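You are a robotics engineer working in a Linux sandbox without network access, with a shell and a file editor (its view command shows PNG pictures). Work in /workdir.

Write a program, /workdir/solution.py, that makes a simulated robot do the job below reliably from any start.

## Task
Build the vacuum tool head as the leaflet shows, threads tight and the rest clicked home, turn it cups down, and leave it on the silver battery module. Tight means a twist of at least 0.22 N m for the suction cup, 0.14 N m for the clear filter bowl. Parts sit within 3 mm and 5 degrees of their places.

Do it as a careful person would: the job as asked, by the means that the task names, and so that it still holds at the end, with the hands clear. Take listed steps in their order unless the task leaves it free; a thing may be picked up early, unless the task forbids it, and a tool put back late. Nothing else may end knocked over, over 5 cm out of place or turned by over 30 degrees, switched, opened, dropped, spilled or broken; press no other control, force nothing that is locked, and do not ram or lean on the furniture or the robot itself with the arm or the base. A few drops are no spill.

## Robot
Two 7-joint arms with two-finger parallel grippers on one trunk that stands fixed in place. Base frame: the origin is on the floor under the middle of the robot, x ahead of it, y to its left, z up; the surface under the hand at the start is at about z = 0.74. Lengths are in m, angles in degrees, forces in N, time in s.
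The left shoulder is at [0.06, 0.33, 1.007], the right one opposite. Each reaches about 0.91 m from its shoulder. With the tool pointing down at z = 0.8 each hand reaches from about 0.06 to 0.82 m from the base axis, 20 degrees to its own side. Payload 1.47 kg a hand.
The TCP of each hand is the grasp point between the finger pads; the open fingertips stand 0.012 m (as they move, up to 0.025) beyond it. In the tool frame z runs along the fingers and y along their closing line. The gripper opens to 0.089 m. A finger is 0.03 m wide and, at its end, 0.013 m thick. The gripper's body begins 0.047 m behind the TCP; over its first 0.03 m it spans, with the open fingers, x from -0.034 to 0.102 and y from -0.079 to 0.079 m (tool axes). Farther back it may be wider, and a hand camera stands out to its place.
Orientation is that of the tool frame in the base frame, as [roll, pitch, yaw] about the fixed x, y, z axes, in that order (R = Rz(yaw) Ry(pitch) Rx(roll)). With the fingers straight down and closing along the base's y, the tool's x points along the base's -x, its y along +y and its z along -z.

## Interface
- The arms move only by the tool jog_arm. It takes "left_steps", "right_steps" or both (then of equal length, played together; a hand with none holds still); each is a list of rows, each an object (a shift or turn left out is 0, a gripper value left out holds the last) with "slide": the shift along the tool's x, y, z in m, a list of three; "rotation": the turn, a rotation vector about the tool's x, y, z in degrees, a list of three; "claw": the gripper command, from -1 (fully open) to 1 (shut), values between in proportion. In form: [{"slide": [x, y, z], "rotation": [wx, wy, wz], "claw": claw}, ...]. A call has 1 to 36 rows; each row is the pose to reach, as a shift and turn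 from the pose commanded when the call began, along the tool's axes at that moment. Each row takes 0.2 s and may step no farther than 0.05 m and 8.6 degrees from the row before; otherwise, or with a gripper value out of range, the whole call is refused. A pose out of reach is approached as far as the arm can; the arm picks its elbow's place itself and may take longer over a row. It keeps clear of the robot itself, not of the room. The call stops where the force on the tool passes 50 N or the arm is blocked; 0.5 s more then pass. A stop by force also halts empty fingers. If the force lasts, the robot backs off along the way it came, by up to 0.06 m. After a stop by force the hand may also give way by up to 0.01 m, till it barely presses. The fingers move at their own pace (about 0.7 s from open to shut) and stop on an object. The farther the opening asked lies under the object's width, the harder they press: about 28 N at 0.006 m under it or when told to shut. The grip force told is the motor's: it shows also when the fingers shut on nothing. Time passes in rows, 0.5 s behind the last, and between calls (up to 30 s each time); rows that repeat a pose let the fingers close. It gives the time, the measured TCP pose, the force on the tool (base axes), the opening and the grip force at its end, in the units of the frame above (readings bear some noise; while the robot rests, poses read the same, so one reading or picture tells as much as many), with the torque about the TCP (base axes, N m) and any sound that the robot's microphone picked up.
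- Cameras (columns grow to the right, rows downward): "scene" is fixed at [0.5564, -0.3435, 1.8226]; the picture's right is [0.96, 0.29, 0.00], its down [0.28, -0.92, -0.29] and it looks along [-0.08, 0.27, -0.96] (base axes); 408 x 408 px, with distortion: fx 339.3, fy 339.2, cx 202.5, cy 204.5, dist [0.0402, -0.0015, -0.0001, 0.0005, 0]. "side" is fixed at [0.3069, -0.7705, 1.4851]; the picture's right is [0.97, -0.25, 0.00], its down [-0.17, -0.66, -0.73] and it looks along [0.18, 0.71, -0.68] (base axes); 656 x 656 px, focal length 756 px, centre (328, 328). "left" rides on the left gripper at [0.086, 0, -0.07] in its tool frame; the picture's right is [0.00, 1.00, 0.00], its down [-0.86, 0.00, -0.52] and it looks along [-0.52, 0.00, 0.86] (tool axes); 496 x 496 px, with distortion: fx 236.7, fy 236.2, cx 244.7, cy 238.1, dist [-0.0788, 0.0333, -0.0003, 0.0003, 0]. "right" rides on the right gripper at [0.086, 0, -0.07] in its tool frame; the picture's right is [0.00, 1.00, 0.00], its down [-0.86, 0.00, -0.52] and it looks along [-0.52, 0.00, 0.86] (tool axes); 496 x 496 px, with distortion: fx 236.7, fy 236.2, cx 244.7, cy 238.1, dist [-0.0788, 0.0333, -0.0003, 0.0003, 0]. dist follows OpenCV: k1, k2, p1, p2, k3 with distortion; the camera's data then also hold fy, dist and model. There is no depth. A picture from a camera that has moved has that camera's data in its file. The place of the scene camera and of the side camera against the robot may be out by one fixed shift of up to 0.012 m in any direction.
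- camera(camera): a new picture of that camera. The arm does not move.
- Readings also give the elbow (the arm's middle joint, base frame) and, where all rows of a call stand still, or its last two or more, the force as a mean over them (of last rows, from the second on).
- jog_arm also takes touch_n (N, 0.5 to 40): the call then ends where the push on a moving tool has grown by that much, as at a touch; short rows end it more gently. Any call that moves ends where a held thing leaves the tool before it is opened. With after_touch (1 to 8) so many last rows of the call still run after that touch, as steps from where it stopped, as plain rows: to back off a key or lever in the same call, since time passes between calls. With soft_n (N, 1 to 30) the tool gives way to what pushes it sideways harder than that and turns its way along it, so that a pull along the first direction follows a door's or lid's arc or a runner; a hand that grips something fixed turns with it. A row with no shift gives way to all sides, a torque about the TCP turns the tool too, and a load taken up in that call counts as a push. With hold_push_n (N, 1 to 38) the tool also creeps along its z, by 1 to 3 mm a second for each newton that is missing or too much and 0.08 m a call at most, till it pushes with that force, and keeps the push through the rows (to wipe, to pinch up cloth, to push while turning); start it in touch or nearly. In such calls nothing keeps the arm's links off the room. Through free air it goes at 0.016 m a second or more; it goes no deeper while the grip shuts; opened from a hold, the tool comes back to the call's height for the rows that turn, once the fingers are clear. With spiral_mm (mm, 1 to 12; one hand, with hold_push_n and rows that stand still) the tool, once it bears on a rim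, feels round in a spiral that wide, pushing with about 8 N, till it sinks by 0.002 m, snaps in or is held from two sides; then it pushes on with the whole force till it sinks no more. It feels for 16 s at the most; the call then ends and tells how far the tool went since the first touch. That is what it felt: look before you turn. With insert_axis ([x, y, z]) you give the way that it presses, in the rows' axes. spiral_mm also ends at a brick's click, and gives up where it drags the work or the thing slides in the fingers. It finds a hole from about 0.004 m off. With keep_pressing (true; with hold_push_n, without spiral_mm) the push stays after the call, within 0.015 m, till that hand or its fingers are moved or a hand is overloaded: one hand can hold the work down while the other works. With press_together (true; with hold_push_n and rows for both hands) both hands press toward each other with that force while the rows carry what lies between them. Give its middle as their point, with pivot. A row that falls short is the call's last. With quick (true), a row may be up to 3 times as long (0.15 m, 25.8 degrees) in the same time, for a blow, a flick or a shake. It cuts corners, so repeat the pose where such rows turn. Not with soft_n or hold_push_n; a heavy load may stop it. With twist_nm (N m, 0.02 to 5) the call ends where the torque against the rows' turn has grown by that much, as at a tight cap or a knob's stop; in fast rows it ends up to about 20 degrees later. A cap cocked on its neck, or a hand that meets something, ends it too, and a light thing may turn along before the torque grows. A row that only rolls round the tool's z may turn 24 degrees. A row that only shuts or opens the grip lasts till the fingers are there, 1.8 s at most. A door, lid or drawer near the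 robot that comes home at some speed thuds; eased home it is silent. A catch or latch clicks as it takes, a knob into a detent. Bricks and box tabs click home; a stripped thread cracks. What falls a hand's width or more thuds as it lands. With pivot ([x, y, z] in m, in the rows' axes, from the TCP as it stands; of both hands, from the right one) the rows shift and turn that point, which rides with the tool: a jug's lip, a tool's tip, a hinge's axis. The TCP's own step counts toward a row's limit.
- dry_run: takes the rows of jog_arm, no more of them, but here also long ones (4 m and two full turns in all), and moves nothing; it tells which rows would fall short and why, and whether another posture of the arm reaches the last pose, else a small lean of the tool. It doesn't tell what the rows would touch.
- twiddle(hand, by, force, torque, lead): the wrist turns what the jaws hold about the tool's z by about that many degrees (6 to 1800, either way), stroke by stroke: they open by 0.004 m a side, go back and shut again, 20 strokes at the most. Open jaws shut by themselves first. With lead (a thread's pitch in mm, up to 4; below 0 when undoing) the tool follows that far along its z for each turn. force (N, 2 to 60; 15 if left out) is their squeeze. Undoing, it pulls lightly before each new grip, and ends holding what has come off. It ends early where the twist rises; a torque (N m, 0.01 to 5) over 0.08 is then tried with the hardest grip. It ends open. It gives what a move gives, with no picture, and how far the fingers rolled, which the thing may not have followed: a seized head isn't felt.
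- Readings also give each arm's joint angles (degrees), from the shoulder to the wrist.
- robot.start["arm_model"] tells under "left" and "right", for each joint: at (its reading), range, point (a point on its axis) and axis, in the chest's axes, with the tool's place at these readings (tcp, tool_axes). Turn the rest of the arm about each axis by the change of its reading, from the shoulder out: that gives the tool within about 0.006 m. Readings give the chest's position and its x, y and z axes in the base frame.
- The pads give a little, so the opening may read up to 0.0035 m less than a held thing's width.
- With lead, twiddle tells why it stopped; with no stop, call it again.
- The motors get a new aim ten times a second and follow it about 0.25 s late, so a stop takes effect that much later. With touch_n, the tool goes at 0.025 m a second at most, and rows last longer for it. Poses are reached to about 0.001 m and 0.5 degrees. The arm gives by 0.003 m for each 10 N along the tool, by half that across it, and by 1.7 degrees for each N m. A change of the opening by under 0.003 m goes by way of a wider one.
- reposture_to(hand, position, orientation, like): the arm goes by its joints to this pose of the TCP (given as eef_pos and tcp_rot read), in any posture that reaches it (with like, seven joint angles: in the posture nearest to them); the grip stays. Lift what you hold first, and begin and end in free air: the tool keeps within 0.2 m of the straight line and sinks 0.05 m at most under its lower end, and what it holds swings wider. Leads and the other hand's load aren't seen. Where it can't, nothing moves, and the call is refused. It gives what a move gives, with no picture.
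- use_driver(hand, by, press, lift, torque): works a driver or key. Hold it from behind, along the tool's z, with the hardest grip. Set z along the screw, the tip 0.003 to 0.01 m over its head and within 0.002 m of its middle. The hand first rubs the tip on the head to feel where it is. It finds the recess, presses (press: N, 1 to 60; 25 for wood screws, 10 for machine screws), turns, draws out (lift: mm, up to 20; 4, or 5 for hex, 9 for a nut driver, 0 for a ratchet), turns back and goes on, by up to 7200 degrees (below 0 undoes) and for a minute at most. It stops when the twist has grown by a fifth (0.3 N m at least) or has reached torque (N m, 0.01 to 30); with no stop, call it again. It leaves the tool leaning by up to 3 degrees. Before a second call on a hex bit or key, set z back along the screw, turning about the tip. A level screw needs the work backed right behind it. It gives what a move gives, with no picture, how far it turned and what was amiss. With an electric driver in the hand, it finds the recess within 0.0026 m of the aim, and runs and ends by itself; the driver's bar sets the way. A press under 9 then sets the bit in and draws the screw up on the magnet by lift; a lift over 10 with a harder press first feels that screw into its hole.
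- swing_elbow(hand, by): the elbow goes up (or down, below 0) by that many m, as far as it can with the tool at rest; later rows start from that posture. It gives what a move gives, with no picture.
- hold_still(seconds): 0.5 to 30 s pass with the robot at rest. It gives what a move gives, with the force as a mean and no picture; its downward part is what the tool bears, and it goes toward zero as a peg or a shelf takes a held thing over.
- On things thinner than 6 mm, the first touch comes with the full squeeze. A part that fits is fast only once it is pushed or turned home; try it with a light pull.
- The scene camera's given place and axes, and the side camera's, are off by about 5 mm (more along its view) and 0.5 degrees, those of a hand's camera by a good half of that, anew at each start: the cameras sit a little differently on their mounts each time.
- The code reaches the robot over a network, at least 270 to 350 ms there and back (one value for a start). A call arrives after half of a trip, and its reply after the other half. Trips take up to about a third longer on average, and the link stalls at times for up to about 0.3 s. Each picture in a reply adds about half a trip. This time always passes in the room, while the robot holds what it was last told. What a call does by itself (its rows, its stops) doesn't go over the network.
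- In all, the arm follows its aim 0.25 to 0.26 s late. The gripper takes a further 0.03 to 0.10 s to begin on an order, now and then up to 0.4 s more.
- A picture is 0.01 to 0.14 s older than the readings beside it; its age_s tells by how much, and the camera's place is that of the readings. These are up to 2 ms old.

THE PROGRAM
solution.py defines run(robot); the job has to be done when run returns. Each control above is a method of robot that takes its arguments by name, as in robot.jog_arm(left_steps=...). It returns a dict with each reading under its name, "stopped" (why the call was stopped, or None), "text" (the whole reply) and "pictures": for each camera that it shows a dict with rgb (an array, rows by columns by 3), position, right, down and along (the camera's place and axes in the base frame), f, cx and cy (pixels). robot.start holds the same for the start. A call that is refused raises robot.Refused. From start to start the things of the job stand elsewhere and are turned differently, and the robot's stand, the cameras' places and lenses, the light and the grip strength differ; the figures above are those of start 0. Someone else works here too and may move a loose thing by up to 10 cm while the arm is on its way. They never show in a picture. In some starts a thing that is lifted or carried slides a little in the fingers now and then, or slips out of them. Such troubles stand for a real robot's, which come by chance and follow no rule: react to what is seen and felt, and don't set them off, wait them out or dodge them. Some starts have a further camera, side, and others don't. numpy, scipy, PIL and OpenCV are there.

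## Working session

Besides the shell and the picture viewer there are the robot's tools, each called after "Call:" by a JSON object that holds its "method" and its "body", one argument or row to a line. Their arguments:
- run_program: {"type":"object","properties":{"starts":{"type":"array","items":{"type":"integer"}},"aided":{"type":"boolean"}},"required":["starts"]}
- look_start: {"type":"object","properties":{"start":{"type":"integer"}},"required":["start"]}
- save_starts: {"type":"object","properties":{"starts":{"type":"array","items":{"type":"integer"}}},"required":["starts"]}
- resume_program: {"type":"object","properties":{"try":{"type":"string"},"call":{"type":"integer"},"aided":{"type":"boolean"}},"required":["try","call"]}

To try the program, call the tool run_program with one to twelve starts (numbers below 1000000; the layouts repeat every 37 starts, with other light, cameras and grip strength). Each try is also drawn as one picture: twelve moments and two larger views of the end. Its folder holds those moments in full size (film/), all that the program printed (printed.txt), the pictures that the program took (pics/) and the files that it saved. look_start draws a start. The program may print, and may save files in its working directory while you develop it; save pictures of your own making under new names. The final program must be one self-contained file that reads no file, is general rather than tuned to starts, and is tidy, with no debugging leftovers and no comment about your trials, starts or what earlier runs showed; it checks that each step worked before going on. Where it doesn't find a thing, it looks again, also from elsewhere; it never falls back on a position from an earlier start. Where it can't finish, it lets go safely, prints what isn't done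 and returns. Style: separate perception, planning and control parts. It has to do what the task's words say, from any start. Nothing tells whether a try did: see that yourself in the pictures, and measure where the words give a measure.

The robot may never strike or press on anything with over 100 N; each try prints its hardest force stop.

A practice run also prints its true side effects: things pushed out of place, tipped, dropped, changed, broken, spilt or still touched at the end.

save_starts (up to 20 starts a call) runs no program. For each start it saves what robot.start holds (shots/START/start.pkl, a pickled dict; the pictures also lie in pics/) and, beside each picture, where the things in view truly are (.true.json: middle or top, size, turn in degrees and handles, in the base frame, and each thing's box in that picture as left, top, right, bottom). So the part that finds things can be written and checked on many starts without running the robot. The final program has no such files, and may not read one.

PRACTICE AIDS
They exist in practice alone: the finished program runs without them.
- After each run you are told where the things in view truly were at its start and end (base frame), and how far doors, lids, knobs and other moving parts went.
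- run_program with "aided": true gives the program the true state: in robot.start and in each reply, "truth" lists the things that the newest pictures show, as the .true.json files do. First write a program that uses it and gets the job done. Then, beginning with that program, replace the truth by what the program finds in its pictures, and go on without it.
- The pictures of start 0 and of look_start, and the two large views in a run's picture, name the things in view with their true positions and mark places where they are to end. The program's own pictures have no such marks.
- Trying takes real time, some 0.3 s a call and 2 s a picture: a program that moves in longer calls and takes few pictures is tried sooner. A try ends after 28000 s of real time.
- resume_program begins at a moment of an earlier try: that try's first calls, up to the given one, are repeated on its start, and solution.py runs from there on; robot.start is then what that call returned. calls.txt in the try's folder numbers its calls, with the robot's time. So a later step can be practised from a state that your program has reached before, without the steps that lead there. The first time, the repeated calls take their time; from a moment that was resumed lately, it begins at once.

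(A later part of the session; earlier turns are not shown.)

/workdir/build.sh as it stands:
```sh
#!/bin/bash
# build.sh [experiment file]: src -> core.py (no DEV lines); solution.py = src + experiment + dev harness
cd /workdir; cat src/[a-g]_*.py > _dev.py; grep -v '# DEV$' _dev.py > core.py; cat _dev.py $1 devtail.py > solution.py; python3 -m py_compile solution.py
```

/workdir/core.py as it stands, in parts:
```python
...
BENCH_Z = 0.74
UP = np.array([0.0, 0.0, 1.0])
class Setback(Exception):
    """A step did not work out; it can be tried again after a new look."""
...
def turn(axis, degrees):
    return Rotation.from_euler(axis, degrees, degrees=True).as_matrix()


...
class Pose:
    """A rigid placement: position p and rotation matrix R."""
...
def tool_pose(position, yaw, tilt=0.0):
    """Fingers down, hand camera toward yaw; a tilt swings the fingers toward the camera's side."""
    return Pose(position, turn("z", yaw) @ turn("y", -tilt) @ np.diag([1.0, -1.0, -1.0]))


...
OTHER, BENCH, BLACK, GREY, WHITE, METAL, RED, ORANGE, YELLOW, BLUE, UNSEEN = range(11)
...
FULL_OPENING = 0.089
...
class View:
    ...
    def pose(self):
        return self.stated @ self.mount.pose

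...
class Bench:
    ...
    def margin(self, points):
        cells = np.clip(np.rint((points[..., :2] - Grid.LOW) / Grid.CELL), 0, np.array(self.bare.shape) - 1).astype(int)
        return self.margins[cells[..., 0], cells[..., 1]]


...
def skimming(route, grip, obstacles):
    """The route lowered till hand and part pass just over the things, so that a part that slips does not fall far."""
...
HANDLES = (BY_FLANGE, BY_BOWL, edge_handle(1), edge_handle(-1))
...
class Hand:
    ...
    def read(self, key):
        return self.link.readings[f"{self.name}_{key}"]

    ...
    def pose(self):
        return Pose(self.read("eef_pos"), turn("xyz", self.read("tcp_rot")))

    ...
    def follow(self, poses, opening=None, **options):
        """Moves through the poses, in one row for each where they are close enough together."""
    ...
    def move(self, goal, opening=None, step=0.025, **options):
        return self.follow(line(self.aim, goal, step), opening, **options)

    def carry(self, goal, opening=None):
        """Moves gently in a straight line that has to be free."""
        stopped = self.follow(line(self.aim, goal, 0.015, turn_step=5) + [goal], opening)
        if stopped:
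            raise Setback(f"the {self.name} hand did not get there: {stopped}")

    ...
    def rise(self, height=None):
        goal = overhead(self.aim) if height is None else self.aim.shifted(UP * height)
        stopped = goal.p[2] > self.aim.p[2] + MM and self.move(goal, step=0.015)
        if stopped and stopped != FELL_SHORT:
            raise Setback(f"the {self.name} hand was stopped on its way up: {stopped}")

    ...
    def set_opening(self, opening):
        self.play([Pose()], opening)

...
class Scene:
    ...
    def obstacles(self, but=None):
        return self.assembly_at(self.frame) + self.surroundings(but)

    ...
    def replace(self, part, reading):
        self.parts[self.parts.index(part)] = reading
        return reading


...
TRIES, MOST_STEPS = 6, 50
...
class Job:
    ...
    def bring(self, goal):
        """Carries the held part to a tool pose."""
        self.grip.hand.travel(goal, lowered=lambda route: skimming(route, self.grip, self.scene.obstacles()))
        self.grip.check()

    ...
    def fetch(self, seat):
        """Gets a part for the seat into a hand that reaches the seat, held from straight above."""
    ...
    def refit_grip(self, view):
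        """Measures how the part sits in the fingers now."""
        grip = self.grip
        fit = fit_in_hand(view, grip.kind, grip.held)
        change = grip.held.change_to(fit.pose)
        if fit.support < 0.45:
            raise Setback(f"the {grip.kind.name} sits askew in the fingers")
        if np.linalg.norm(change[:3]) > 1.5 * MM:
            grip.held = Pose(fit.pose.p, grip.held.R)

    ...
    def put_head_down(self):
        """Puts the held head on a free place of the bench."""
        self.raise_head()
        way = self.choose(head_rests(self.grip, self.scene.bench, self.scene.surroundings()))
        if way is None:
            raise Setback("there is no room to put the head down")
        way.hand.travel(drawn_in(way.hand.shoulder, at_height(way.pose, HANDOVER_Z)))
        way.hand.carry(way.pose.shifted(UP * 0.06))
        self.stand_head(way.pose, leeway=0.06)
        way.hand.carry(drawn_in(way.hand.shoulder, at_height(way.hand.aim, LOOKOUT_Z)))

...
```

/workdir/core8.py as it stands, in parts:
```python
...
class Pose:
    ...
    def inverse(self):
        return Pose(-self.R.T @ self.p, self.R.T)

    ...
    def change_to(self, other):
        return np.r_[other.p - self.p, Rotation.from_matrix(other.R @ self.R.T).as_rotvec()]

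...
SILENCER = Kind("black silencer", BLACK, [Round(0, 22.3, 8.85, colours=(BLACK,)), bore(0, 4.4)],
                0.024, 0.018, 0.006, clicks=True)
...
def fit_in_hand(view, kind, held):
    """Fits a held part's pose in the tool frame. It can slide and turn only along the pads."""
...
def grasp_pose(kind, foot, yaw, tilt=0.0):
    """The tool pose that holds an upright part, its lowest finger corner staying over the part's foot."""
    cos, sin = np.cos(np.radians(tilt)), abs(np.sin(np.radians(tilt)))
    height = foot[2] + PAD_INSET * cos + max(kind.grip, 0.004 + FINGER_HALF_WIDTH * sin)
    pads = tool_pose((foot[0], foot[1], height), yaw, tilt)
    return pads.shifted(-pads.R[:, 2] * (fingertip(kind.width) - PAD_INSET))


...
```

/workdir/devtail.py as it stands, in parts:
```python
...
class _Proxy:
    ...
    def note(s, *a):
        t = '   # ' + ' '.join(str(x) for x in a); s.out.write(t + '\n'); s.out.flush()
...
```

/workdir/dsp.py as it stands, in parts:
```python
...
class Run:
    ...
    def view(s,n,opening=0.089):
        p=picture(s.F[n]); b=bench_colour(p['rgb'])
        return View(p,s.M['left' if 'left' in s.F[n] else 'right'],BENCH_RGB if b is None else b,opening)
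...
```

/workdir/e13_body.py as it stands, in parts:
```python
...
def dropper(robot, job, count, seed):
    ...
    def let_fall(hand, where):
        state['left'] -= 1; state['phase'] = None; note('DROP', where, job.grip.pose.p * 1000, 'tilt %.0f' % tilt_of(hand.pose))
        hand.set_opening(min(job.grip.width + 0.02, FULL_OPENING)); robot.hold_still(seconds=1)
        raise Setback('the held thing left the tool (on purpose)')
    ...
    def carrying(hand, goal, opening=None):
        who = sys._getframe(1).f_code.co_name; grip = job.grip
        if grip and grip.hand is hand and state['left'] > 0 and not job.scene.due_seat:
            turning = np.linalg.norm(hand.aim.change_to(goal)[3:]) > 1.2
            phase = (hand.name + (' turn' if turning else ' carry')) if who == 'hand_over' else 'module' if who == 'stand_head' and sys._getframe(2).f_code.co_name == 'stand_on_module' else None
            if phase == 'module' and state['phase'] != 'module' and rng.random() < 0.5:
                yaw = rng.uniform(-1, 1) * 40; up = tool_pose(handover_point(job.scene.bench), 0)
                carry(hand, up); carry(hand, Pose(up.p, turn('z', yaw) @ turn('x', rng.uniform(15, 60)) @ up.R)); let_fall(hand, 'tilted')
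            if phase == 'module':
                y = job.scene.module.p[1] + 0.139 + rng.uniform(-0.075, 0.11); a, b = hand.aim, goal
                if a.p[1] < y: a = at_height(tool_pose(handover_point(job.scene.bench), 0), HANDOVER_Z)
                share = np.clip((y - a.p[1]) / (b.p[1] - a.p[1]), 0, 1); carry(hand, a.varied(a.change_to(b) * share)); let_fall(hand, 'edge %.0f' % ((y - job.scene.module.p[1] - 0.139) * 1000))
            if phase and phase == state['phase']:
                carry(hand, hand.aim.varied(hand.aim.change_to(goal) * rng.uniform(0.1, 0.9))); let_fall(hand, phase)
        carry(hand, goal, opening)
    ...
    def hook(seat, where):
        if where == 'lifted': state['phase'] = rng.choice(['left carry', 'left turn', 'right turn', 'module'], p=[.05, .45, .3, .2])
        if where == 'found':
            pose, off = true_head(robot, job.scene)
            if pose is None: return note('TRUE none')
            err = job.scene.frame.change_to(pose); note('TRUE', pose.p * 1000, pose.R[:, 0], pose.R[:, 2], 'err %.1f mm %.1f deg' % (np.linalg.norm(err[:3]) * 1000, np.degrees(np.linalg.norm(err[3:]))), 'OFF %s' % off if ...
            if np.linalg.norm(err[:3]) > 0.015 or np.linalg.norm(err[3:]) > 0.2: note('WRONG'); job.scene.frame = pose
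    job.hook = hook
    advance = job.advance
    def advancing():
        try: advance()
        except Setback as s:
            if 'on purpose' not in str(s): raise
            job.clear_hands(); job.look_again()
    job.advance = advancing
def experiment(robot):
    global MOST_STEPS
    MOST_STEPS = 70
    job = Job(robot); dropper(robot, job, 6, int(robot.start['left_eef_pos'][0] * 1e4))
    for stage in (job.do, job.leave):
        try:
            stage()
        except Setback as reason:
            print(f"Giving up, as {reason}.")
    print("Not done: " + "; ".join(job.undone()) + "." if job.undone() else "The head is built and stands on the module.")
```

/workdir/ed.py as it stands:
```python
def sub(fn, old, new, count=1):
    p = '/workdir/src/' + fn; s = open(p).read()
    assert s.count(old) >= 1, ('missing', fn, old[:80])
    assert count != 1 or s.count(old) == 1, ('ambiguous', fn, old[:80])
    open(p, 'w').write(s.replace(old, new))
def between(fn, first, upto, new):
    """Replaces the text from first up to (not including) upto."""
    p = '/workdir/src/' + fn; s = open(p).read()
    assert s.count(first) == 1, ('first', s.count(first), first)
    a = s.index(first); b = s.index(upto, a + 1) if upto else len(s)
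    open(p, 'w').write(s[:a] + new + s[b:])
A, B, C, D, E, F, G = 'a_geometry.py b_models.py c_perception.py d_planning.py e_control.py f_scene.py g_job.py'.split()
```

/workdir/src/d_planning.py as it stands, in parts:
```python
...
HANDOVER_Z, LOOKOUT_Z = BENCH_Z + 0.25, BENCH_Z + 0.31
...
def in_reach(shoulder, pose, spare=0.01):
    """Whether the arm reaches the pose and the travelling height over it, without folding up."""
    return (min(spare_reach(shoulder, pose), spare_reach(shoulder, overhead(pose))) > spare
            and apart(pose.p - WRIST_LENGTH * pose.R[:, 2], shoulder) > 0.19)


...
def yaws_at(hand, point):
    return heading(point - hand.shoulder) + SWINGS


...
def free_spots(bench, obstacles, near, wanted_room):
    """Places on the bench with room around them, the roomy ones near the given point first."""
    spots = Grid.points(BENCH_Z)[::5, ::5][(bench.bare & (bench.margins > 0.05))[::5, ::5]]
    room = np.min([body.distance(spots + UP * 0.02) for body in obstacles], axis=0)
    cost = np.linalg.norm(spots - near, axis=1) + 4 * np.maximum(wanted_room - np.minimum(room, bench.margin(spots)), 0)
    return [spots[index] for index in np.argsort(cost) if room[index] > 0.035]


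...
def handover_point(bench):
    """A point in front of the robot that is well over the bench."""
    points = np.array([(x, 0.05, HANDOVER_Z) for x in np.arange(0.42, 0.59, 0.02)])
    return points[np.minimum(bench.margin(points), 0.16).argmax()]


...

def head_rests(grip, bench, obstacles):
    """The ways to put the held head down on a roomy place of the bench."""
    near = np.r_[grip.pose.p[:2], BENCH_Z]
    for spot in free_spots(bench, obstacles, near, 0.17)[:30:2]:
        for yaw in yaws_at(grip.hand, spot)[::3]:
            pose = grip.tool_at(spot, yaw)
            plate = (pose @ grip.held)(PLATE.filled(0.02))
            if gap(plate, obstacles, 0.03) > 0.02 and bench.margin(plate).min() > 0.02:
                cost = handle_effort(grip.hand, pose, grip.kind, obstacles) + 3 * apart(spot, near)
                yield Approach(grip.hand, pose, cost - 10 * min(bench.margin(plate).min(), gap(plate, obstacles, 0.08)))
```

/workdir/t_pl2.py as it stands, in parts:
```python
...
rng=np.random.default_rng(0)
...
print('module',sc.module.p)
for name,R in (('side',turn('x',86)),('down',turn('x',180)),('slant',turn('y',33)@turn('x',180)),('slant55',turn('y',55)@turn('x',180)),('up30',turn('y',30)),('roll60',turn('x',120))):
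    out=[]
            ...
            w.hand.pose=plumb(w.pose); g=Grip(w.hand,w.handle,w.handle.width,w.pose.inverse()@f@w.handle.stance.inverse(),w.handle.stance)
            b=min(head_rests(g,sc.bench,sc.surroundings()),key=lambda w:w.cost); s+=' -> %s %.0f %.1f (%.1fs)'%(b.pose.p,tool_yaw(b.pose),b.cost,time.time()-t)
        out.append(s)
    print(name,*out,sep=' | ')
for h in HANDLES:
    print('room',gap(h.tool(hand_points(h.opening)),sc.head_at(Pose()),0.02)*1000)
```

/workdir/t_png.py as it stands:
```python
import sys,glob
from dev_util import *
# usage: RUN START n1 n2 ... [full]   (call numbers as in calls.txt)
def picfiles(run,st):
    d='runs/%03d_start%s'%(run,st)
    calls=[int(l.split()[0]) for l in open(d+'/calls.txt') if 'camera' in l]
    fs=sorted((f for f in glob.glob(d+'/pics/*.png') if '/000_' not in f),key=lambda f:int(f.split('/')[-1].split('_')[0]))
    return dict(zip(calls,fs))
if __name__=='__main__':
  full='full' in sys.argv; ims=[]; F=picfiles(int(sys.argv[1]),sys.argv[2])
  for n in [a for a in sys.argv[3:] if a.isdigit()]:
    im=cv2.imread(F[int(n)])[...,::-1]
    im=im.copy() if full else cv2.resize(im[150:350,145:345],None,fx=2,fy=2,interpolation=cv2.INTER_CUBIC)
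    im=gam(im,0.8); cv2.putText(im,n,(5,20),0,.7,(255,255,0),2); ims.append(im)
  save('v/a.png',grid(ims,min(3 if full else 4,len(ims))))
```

```bash
cd /workdir && grep -n -A14 'DROP' runs/029_start152/trace.txt | cut -c1-210; for s in 155 160; do grep -B6 'SETBACK the right hand did' runs/029_start$s/trace.txt | cut -c1-190; done
```

```text
977:   # DROP left turn [480.94  40.27 978.47] tilt 77
978-731 l jog_arm carrying>let_fall>set_opening  t=1588 p[480.7 110.3 965.6] r[103.3, 0.2, 0.1] F[ 0.3 -0.1 -7.5] T[0.44, -0.06, -0.01] o53.5 g4  
979-732 r hold_still hand_over>carrying>let_fall {'seconds': 1} t=1590 p[ 329.9 -479.8 1049.8] r[179.8, 0.1, -30.2] F[-0.1  0.1  0. ] T[-0.01, 0.01, 0.03] o52.2 g0  
980-733 l jog_arm withdraw>carrying>carry  t=1592 p[481.6 207.9 987.3] r[103.4, 0.1, 0.1] F[-0.5  0.3 -8.1] T[0.44, -0.05, 0.01] o53.5 g4  
981-734 l jog_arm withdraw>carrying>carry  t=1596 p[480.2 328.2 985.3] r[179.4, -0.3, 0.0] F[-0.5  0.2 -6.9] T[0.02, -0.02, 0.0] o51.7 g0  
982-735 l jog_arm withdraw>carrying>carry  t=1597 p[480.6 327.6 987.6] r[179.7, -0.1, 0.0] F[ 0.4 -0.1 -7.3] T[-0.05, -0.04, -0.01] o51.7 g0  
983-736 l jog_arm wide_views>park>travel  t=1600 p[ 330.2  478.3 1049.5] r[180.0, 0.1, 29.9] F[-0.8 -0.2 -6.4] T[-0.01, -0.04, -0.02] o51.7 g0  
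984-737 r jog_arm look_again>wide_views>travel  t=1602 p[ 470.1 -329.1 1050.6] r[-180.0, -24.8, 0.0] F[0.1 0.8 0.8] T[-0.02, 0.02, 0.01] o88.8 g0  
985-738 r camera look_again>wide_views>look 
986-739 r jog_arm look_again>wide_views>travel  t=1606 p[ 599.5 -101.5 1052.4] r[-179.9, -25.1, 23.0] F[-0.3 -1.2 -0.4] T[0.0, -0.01, -0.03] o88.8 g0  
987-740 r camera look_again>wide_views>look 
988-741 r jog_arm wide_views>park>travel  t=1610 p[ 330.2 -479.6 1048.8] r[180.0, 0.0, -29.8] F[-1.2 -0.1  0.1] T[0.02, 0.0, -0.02] o88.8 g0  
989-742 l jog_arm look_again>wide_views>travel  t=1613 p[ 470.   329.2 1050.3] r[179.7, -24.7, 0.1] F[ 0.3 -0.2 -7.1] T[-0.35, 0.08, 0.01] o88.0 g0  
990-743 l camera look_again>wide_views>look 
991-744 l jog_arm look_again>wide_views>travel  t=1615 p[ 662.2  261.7 1050.1] r[179.4, -24.7, -6.4] F[ 0.6 -1.  -6.8] T[-0.28, 0.1, -0.01] o88.0 g0  
936 r jog_arm close_on_handle>feel_to>move {'touch_n': 3} t=2450 p[462.2 130.5 861.6] r[-179.8, 0.5, -15.7] F[ 0.2  0.4 -0.8] T[-0.02, -0.04, 0.01] o65.8 g0  
937 r jog_arm close_on_handle>feel_to>move {'touch_n': 3} t=2452 p[463.6 130.5 851.8] r[-179.9, 0.5, -15.7] F[-0.8  0.2  0.3] T[0.0, -0.01, 0.0] o65.8 g1  stopped in row 7 (right hand): the 
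   # touched [ 0.54  0.14 -9.  ]
938 r jog_arm pick_head>close_on_handle>move  t=2453 p[464.2 131.1 856.6] r[-179.8, 0.5, -15.7] F[-0.1  0.4 -0.1] T[-0.01, 0.0, -0.02] o65.8 g0  
939 r jog_arm hold_head>grasp>set_opening  t=2455 p[464.1 131.5 856.8] r[-179.5, 0.1, -15.7] F[-0.9  1.3  0.3] T[-0.3, 0.17, -0.08] o44.1 g28  
940 r jog_arm raise_head>carrying>carry  t=2458 p[464.3 130.8 978.5] r[-179.3, -0.2, -15.8] F[ 0.  -0.4  1. ] T[0.01, 0.0, 0.03] o0.0 g23 heard: thud stopped in row 10 (right hand): the held
   # SETBACK the right hand did not get there: stopped in row 10 (right hand): the held thing left the tool; the commanded pose is now the measured one
921 r jog_arm close_on_handle>feel_to>move {'touch_n': 3} t=2393 p[496.4 104.9 860.5] r[-179.9, -0.1, 40.7] F[ 0.1  0.2 -0.1] T[0.01, -0.04, -0.03] o66.0 g0  
922 r jog_arm close_on_handle>feel_to>move {'touch_n': 3} t=2395 p[498.1 104.8 852. ] r[-179.5, 0.1, 40.7] F[ 0.2 -0.3  0.4] T[-0.03, -0.01, 0.0] o66.0 g0  stopped in row 7 (right hand): the
   # touched [ 0.45  0.35 -9.2 ]
923 r jog_arm pick_head>close_on_handle>move  t=2396 p[498.2 104.6 856.3] r[-179.4, 0.2, 40.7] F[ 0.  -0.4 -0.2] T[0.02, -0.03, 0.01] o66.0 g0  
924 r jog_arm hold_head>grasp>set_opening  t=2398 p[498. 105. 857.] r[-179.5, 0.1, 40.7] F[-0.  -0.1  0.1] T[-0.06, -0.15, -0.25] o44.1 g28  
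925 r jog_arm raise_head>carrying>carry  t=2400 p[499.  103.  951.6] r[-179.7, -0.2, 40.6] F[0.3 1.1 1.8] T[0.02, -0.05, 0.01] o0.0 g21  stopped in row 8 (right hand): the held thing left th
   # SETBACK the right hand did not get there: stopped in row 8 (right hand): the held thing left the tool; the commanded pose is now the measured one
```

```bash
cd /workdir && cat > p.py <<'E'
from ed import *
between(D, 'def head_rests(', '        for yaw in yaws_at(grip.hand', '''def head_rests(grip, hands, bench, obstacles):
    """The ways to put the held head down on a roomy place of the bench that both hands reach."""
    near = np.r_[handover_point(bench)[:2], BENCH_Z]
    spots = [spot for spot in free_spots(bench, obstacles, near, 0.17)
             if all(in_reach(hand.shoulder, tool_pose((*spot[:2], HANDOVER_Z), 0)) for hand in hands)]
    for spot in spots[:30:2]:
''')
sub(D, "np.minimum(bench.margin(points), 0.16)", "np.minimum(bench.margin(points), 0.2)")
sub(G, "head_rests(self.grip, self.scene.bench,", "head_rests(self.grip, self.hands, self.scene.bench,")
E
python p.py; sed -n '/^def head_rests/,$p' src/d_planning.py; cat runs/028_start122/printed.txt; grep -h 'in hand' runs/02[69]*/trace.txt | awk '{print $(NF-1)}' | sort -n | awk '{a[NR]=$1} END {print NR, a[1],a[2],a[3],a[4],a[5],a[8],a[12],a[int(NR/10)],a[int(NR/2)]}'; python - <<'E'
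import glob,re
from collections import defaultdict
D=defaultdict(list)
for f in glob.glob('runs/02[69]*/trace.txt'):
    k=None
    for l in open(f):
        if '# TAKE' in l: k=' '.join(l.split()[2:4])
        if '# in hand' in l: D[k].append(float(l.split()[-2]))
for k,v in D.items(): print(k,len(v),sorted(v)[:8])
E
```

```text
def head_rests(grip, hands, bench, obstacles):
    """The ways to put the held head down on a roomy place of the bench that both hands reach."""
    near = np.r_[handover_point(bench)[:2], BENCH_Z]
    spots = [spot for spot in free_spots(bench, obstacles, near, 0.17)
             if all(in_reach(hand.shoulder, tool_pose((*spot[:2], HANDOVER_Z), 0)) for hand in hands)]
    for spot in spots[:30:2]:
        for yaw in yaws_at(grip.hand, spot)[::3]:
            pose = grip.tool_at(spot, yaw)
            plate = (pose @ grip.held)(PLATE.filled(0.02))
            if gap(plate, obstacles, 0.03) > 0.02 and bench.margin(plate).min() > 0.02:
                cost = handle_effort(grip.hand, pose, grip.kind, obstacles) + 3 * apart(spot, near)
                yield Approach(grip.hand, pose, cost - 10 * min(bench.margin(plate).min(), gap(plate, obstacles, 0.08)))


Trying again, as the black silencer sits askew in the fingers.
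Trying again, as the black silencer sits askew in the fingers.
The head is built and stands on the module.
337 0.54 0.56 0.56 0.57 0.59 0.60 0.60 0.67 0.80
white filter 24 [0.54, 0.59, 0.64, 0.66, 0.69, 0.7, 0.7, 0.71]
clear filter 25 [0.57, 0.59, 0.66, 0.66, 0.7, 0.7, 0.7, 0.7]
yellow ejector 24 [0.6, 0.6, 0.6, 0.6, 0.61, 0.61, 0.61, 0.62]
black silencer 24 [0.56, 0.59, 0.6, 0.63, 0.66, 0.66, 0.67, 0.67]
orange tipped 48 [0.62, 0.66, 0.67, 0.68, 0.69, 0.72, 0.72, 0.72]
red spacer 96 [0.77, 0.82, 0.82, 0.82, 0.86, 0.86, 0.87, 0.88]
suction cup 96 [0.56, 0.64, 0.64, 0.66, 0.66, 0.66, 0.67, 0.67]
```

```bash
cd /workdir && python - <<'E'
from t_png import *
F=picfiles(28,122); print([(n,F[n].split('_')[-1][0]) for n in list(F)[11:50]])
E
```

```text
[(38, 'r'), (45, 'r'), (52, 'r'), (59, 'l'), (67, 'l'), (79, 'l'), (84, 'l'), (118, 'l'), (123, 'l'), (130, 'l'), (139, 'l'), (143, 'l'), (157, 'l'), (164, 'l'), (174, 'r'), (176, 'r'), (178, 'r'), (181, 'l'), (183, 'l'), (185, 'l'), (188, 'l'), (190, 'l'), (192, 'l'), (197, 'l'), (204, 'l'), (214, 'r'), (216, 'r'), (219, 'l'), (222, 'l'), (224, 'l'), (226, 'l'), (228, 'l'), (231, 'l'), (235, 'l'), (242, 'l'), (251, 'l'), (255, 'l'), (262, 'l'), (269, 'l')]
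```

```bash
cd /workdir && python t_png.py 28 122 164 204 242 251
```

```text
(no output)
```

View /workdir/v/a.png

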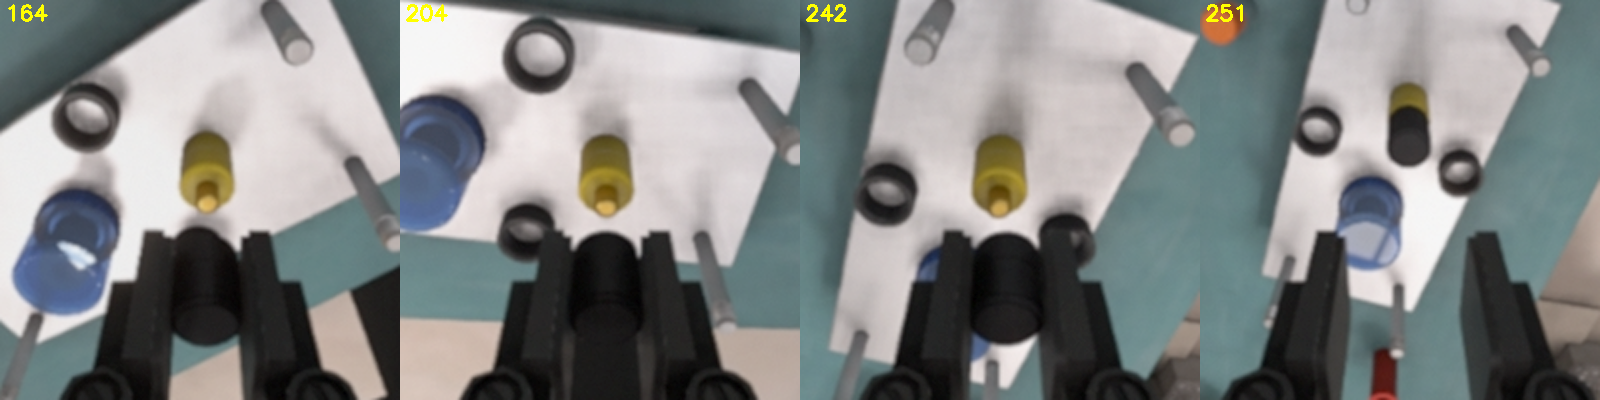

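```bash
cd /workdir && ./build.sh; cp core8.py solution.py; cat > t_ask.py <<'E'
from dsp import *
r=Run(28,122)
g=grasp_pose(SILENCER,np.zeros(3),0); held=g.inverse()
for n in (164,204,242):
    v=r.view(n,0.017); f=fit_in_hand(v,SILENCER,held); print(n,'%.2f'%f.support,f.count,held.change_to(f.pose)*[1000,1000,1000,57,57,57])
    for gam in (0.7,0.5):
        v=r.view(n,0.017); v.image=(255*(v.image/255)**gam).astype(np.float32); f=fit_in_hand(v,SILENCER,held); print('  gamma',gam,'%.2f'%f.support,f.count,held.change_to(f.pose)*[1000,1000,1000,57,57,57])
E
python t_ask.py; grep -h -B1 'askew' runs/02[0-9]*/trace.txt | grep -v '^--' | cut -c1-120 | head -20
```

```text
164 0.39 55 [-0.3  -0.12 -0.92  0.   -0.06 -0.  ]
  gamma 0.7 0.45 54 [-0.13 -0.05 -0.9   0.   -0.05 -0.  ]
  gamma 0.5 0.52 54 [-0.09  0.02 -0.79 -0.    0.06 -0.  ]
204 0.40 55 [-0.01  0.12 -0.59  0.   -0.03  0.  ]
  gamma 0.7 0.51 55 [-0.2   0.1  -0.58 -0.    0.04  0.  ]
  gamma 0.5 0.66 54 [-0.31  0.05 -0.68 -0.    0.09  0.  ]
242 0.67 54 [-0.17  0.2  -0.59  0.   -0.05 -0.  ]
  gamma 0.7 0.80 55 [-0.69  0.18 -0.06  0.    0.07 -0.  ]
  gamma 0.5 0.88 56 [-0.77 -0.1   0.24 -0.    1.09 -0.  ]
   # in hand [0.45 0.23 7.77] tilt -0.2 0.28 212
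   # SETBACK the suction cup sits askew in the fingers
   # in hand [-0.01 -0.02 -0.33] tilt 0.2 0.27 84
   # SETBACK the white filter sits askew in the fingers
   # in hand [-0.02 -0.04  8.43] tilt 1.0 0.34 118
   # SETBACK the red spacer sits askew in the fingers
   # in hand [ 0.03 -0.39  9.01] tilt -0.1 0.35 125
   # SETBACK the red spacer sits askew in the fingers
   # in hand [0.26 0.05 8.74] tilt 0.4 0.27 115
   # SETBACK the red spacer sits askew in the fingers
```

```bash
cd /workdir && cat > p.py <<'E'
from ed import *
sub(G, '''        if fit.support < 0.45:
            raise Setback(f"the {grip.kind.name} sits askew''', '''        if fit.support < (0.33 if grip.kind.colour == BLACK else 0.45):
            raise Setback(f"the {grip.kind.name} sits askew''')
E
python p.py; for f in runs/02[0-9]*/trace.txt; do python - "$f" <<'E'
import sys,re
L=open(sys.argv[1]).read().split('\n'); k=None
for i,l in enumerate(L):
    if '# TAKE' in l: k=' '.join(l.split()[2:4]); t0=None
    if 'grasp>set_opening' in l: t0=re.search(r't=(\d+) p(\[.*?\])',l)
    if 'jog_arm' in l and re.search('the held|no longer',l):
        m=re.search(r't=(\d+) p(\[.*?\])',l); print(sys.argv[1][5:17],k,l.split()[3],'dt',int(m[1])-int(t0[1]),t0[2],m[2],'|',next((x.strip()[2:130] for x in L[i:i+4] if '# frame [' in x),'').split(']',2)[-1])
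    if 'SETBACK' in l and 'no longer in' in l: print(sys.argv[1][5:17],l.strip())
E
done; tail -qn2 runs/025*/printed.txt | grep -v cpu
```

```text
020_start33/ red spacer take>rise>move dt 3 [482.7 308.9 779.8] [483.2 308.8 909.5] | 
020_start9/t yellow ejector set_down>travel>move dt 8 [774.3  -5.  772.6] [ 672.1 -102.1  861.9] | 
021_start12/ yellow ejector drops>travel>move dt 8 [726.1 -82.3 773. ] [471.3  -1.8 879.4] | 
022_start13/ suction cup deliver>stand_head>carry dt 24 [421.4 -12.5 999.5] [ 460.5 -301.8 1006.9] |  spacer [0.428, -0.218, 0.893] y-72.0 t180 [0.873, 0.913] spacer [0.494, -
022_start9/t yellow ejector set_down>travel>move dt 8 [773.9  -4.6 773. ] [ 669.2 -102.9  879.7] |  spacer [0.779, -0.057, 0.75] y-78.0 t90 [0.737, 0.762] ejector [0.746, -0.037,
022_start9/t yellow ejector take>rise>move dt 2 [742.2 -40.3 769.3] [742.6 -40.3 845.6] |  ejector [0.769, 0.009, 0.749] y61.0 t90 [0.736, 0.762]
022_start9/t red spacer push_on>lower_into>travel dt 4 [500.9  97.4 781.6] [501.6  95.7 909.5] | 
023_start14/ white filter bringing>bring>travel dt 3 [ 572.3 -113.4  771.1] [ 566.3 -112.5  830.2] |  filter [0.558, -0.163, 0.749] y-26.0 t90 [0.737, 0.76]
023_start8/t red spacer bringing>bring>travel dt 4 [422.7 289.2 780.7] [423.9 287.1 861.1] |  spacer [0.42, 0.28, 0.75] y-3.0 t90 [0.737, 0.762]
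025_start38/ red spacer set_down>bring>travel dt 5 [794.1 249.2 780.2] [671.5 166.  838.1] |  spacer [0.696, 0.205, 0.75] y153.0 t90 [0.736, 0.763]
025_start55/ white filter lower_into>bring>travel dt 5 [514.4 226.5 771.3] [447.2 -69.6 855.1] | 
025_start55/ red spacer bring>travel>move dt 85 [ 540.3 -165.6  781. ] [ 599.6 -124.8  841.2] | 
025_start58/ red spacer lower_into>bring>travel dt 5 [598.4 102.7 782.1] [517.9 -21.5 883.3] | 
025_start58/ red spacer set_down>bring>travel dt 87 [579.8  68.6 781.7] [599.9 -26.  842.2] | 
029_start155 suction cup raise_head>carrying>carry dt 3 [464.1 131.5 856.8] [464.3 130.8 978.5] |  spacer [0.473, 0.044, 0.796] y-16.0 t180 [0.776, 0.816] spacer [0.515, 0.2
029_start160 suction cup raise_head>carrying>carry dt 2 [498. 105. 857.] [499.  103.  951.6] |  spacer [0.419, 0.145, 0.796] y89.0 t180 [0.776, 0.816] spacer [0.526, 0.0
The head is built and stands on the module.
The head is built and stands on the module.
The head is built and stands on the module.
The head is built and stands on the module.
The head is built and stands on the module.
Not done: fit the orange tipped sensor at (9, 37); fit the red spacer at (-82, -34); fit the red spacer at (-82, 34); fit the red spacer at (82, -34); fit the red spacer at (82, 34); fit the suction cup at (-82, -34); fit the suction cup at (-82, 34); fit the suction cup at (82, -34); fit the suction cup at (82, 34); tighten the suction cup at (-82, -34); tighten the suction cup at (-82, 34); tighten the suction cup at (82, -34); tighten the suction cup at (82, 34); stand the head on the module.
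The head is built and stands on the module.
The head is built and stands on the module.
The head is built and stands on the module.
The head is built and stands on the module.
The head is built and stands on the module.
The head is built and stands on the module.
```

```bash
cd /workdir && python - <<'E'
s=open('e13_body.py').read()
s=s.replace("""            if phase == 'module' and state['phase'] != 'module' and rng.random() < 0.5:
                yaw = rng.uniform(-1, 1) * 40; up = tool_pose(handover_point(job.scene.bench), 0)
                carry(hand, up); carry(hand, Pose(up.p, turn('z', yaw) @ turn('x', rng.uniform(15, 60)) @ up.R)); let_fall(hand, 'tilted')
""","""            if phase == 'module' and rng.random() < 0.65:
                up = tool_pose(handover_point(job.scene.bench), 0); carry(hand, up); sign = rng.choice([1, 1, -1]); yaw = rng.uniform(-60, 80) if sign > 0 else rng.uniform(0, 60)
                p = up.p - UP * 0.09 - (0.04 if sign < 0 else 0) * np.array([1, 0, 0]) + [0, 0.04, 0]
                carry(hand, tool_pose(p + UP * 0.09, yaw)); carry(hand, tool_pose(p, yaw, rng.uniform(55, 75) if sign > 0 else -rng.uniform(40, 50))); let_fall(hand, 'rolled')
""")
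s=s.replace("p=[.05, .45, .3, .2]","p=[.0, .2, .1, .7]").replace("rng.uniform(0.1, 0.9)","rng.uniform(0.1, 0.55)")
s=s.replace("state['left'] > 0 and","state['left'] > 0 and job.link.readings['clock'] < 2900 and")
s=s.replace("""    def advancing():
""","""    def advancing():
        if job.link.readings['clock'] > 3500: raise RuntimeError('out of time')
""")
s=s.replace("""    advance = job.advance
""","""    fetch, bring, now, plan = job.fetch, job.bring, [None], list(rng.choice(14, 3, replace=False))
    def fetching(seat):
        now[0] = None; fetch(seat); now[0] = seat
    def bringing(goal):
        key = job.scene.seats.index(now[0]) if now[0] else None
        if key in plan:
            plan.remove(key); hand = job.grip.hand
            route = skimming(hand.route(goal), job.grip, job.scene.obstacles()); hand.rise(route[0].p[2] - hand.aim.p[2])
            hand.follow(route[:1 + int(rng.uniform(0, 1) * len(route))])
            hand.move(hand.aim @ Pose((0, 0, 0), turn('y', rng.choice([-1, 1]) * rng.uniform(3, 12))))
            note('DROP PART', job.grip.kind.name, job.grip.pose.p * 1000)
            hand.set_opening(min(job.grip.width + 0.01, FULL_OPENING)); robot.hold_still(seconds=1); hand.set_opening(0)
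            raise Setback('the held thing left the tool (staged)')
        bring(goal)
    job.fetch, job.bring = fetching, bringing
    advance = job.advance
""")
s=s.replace("dropper(robot, job, 6,","dropper(robot, job, 4,").replace("    global MOST_STEPS\n    MOST_STEPS = 70\n","")
open('e14_body.py','w').write(s)
E
./build.sh e14_body.py && python lint.py core.py | grep -v 'unused local\|unknown attr'; python - <<'E'
import re
s=open('/workdir/t_pl2.py').read()
s=s.replace("head_rests(g,sc.bench","head_rests(g,hands,sc.bench")
exec(s.split("for h in HANDLES")[0].replace("(('side',turn('x',86)),('down',turn('x',180)),","(('side',turn('x',86)),('down',turn('x',180)),)[:2] or ("))
E
```

```text
unused globals ['run']
long lines []
module [ 0.56 -0.25  0.74]
side | l2 1.2 -> [0.55 0.07 0.82] 1 0.4 (0.5s) | r2 1.1 | r2 1.2 | l2 1.2 | l2 1.2 -> [0.57 0.07 0.82] -54 0.5 (0.4s) | r2 1.1 | r2 1.2 | l2 1.2
down | r0 0.1 -> [0.58 0.1  0.84] 40 -0.6 (0.5s) | r0 0.2 | r0 0.1 | r0 0.0 | r0 0.1 -> [0.58 0.1  0.84] 40 -0.6 (0.5s) | r0 0.2 | r0 0.1 | r0 0.0
```

```bash
cd /workdir && python - <<'E'
from ed import *
sub(D, "tool_pose((*spot[:2], HANDOVER_Z), 0)) for hand in hands)]", "tool_pose((*spot[:2], HANDOVER_Z), 0), 0.025) for hand in hands)]")
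E
./build.sh e14_body.py && python lint.py core.py | grep -v 'unused local\|unknown attr'
```

```text
unused globals ['run']
long lines []
```

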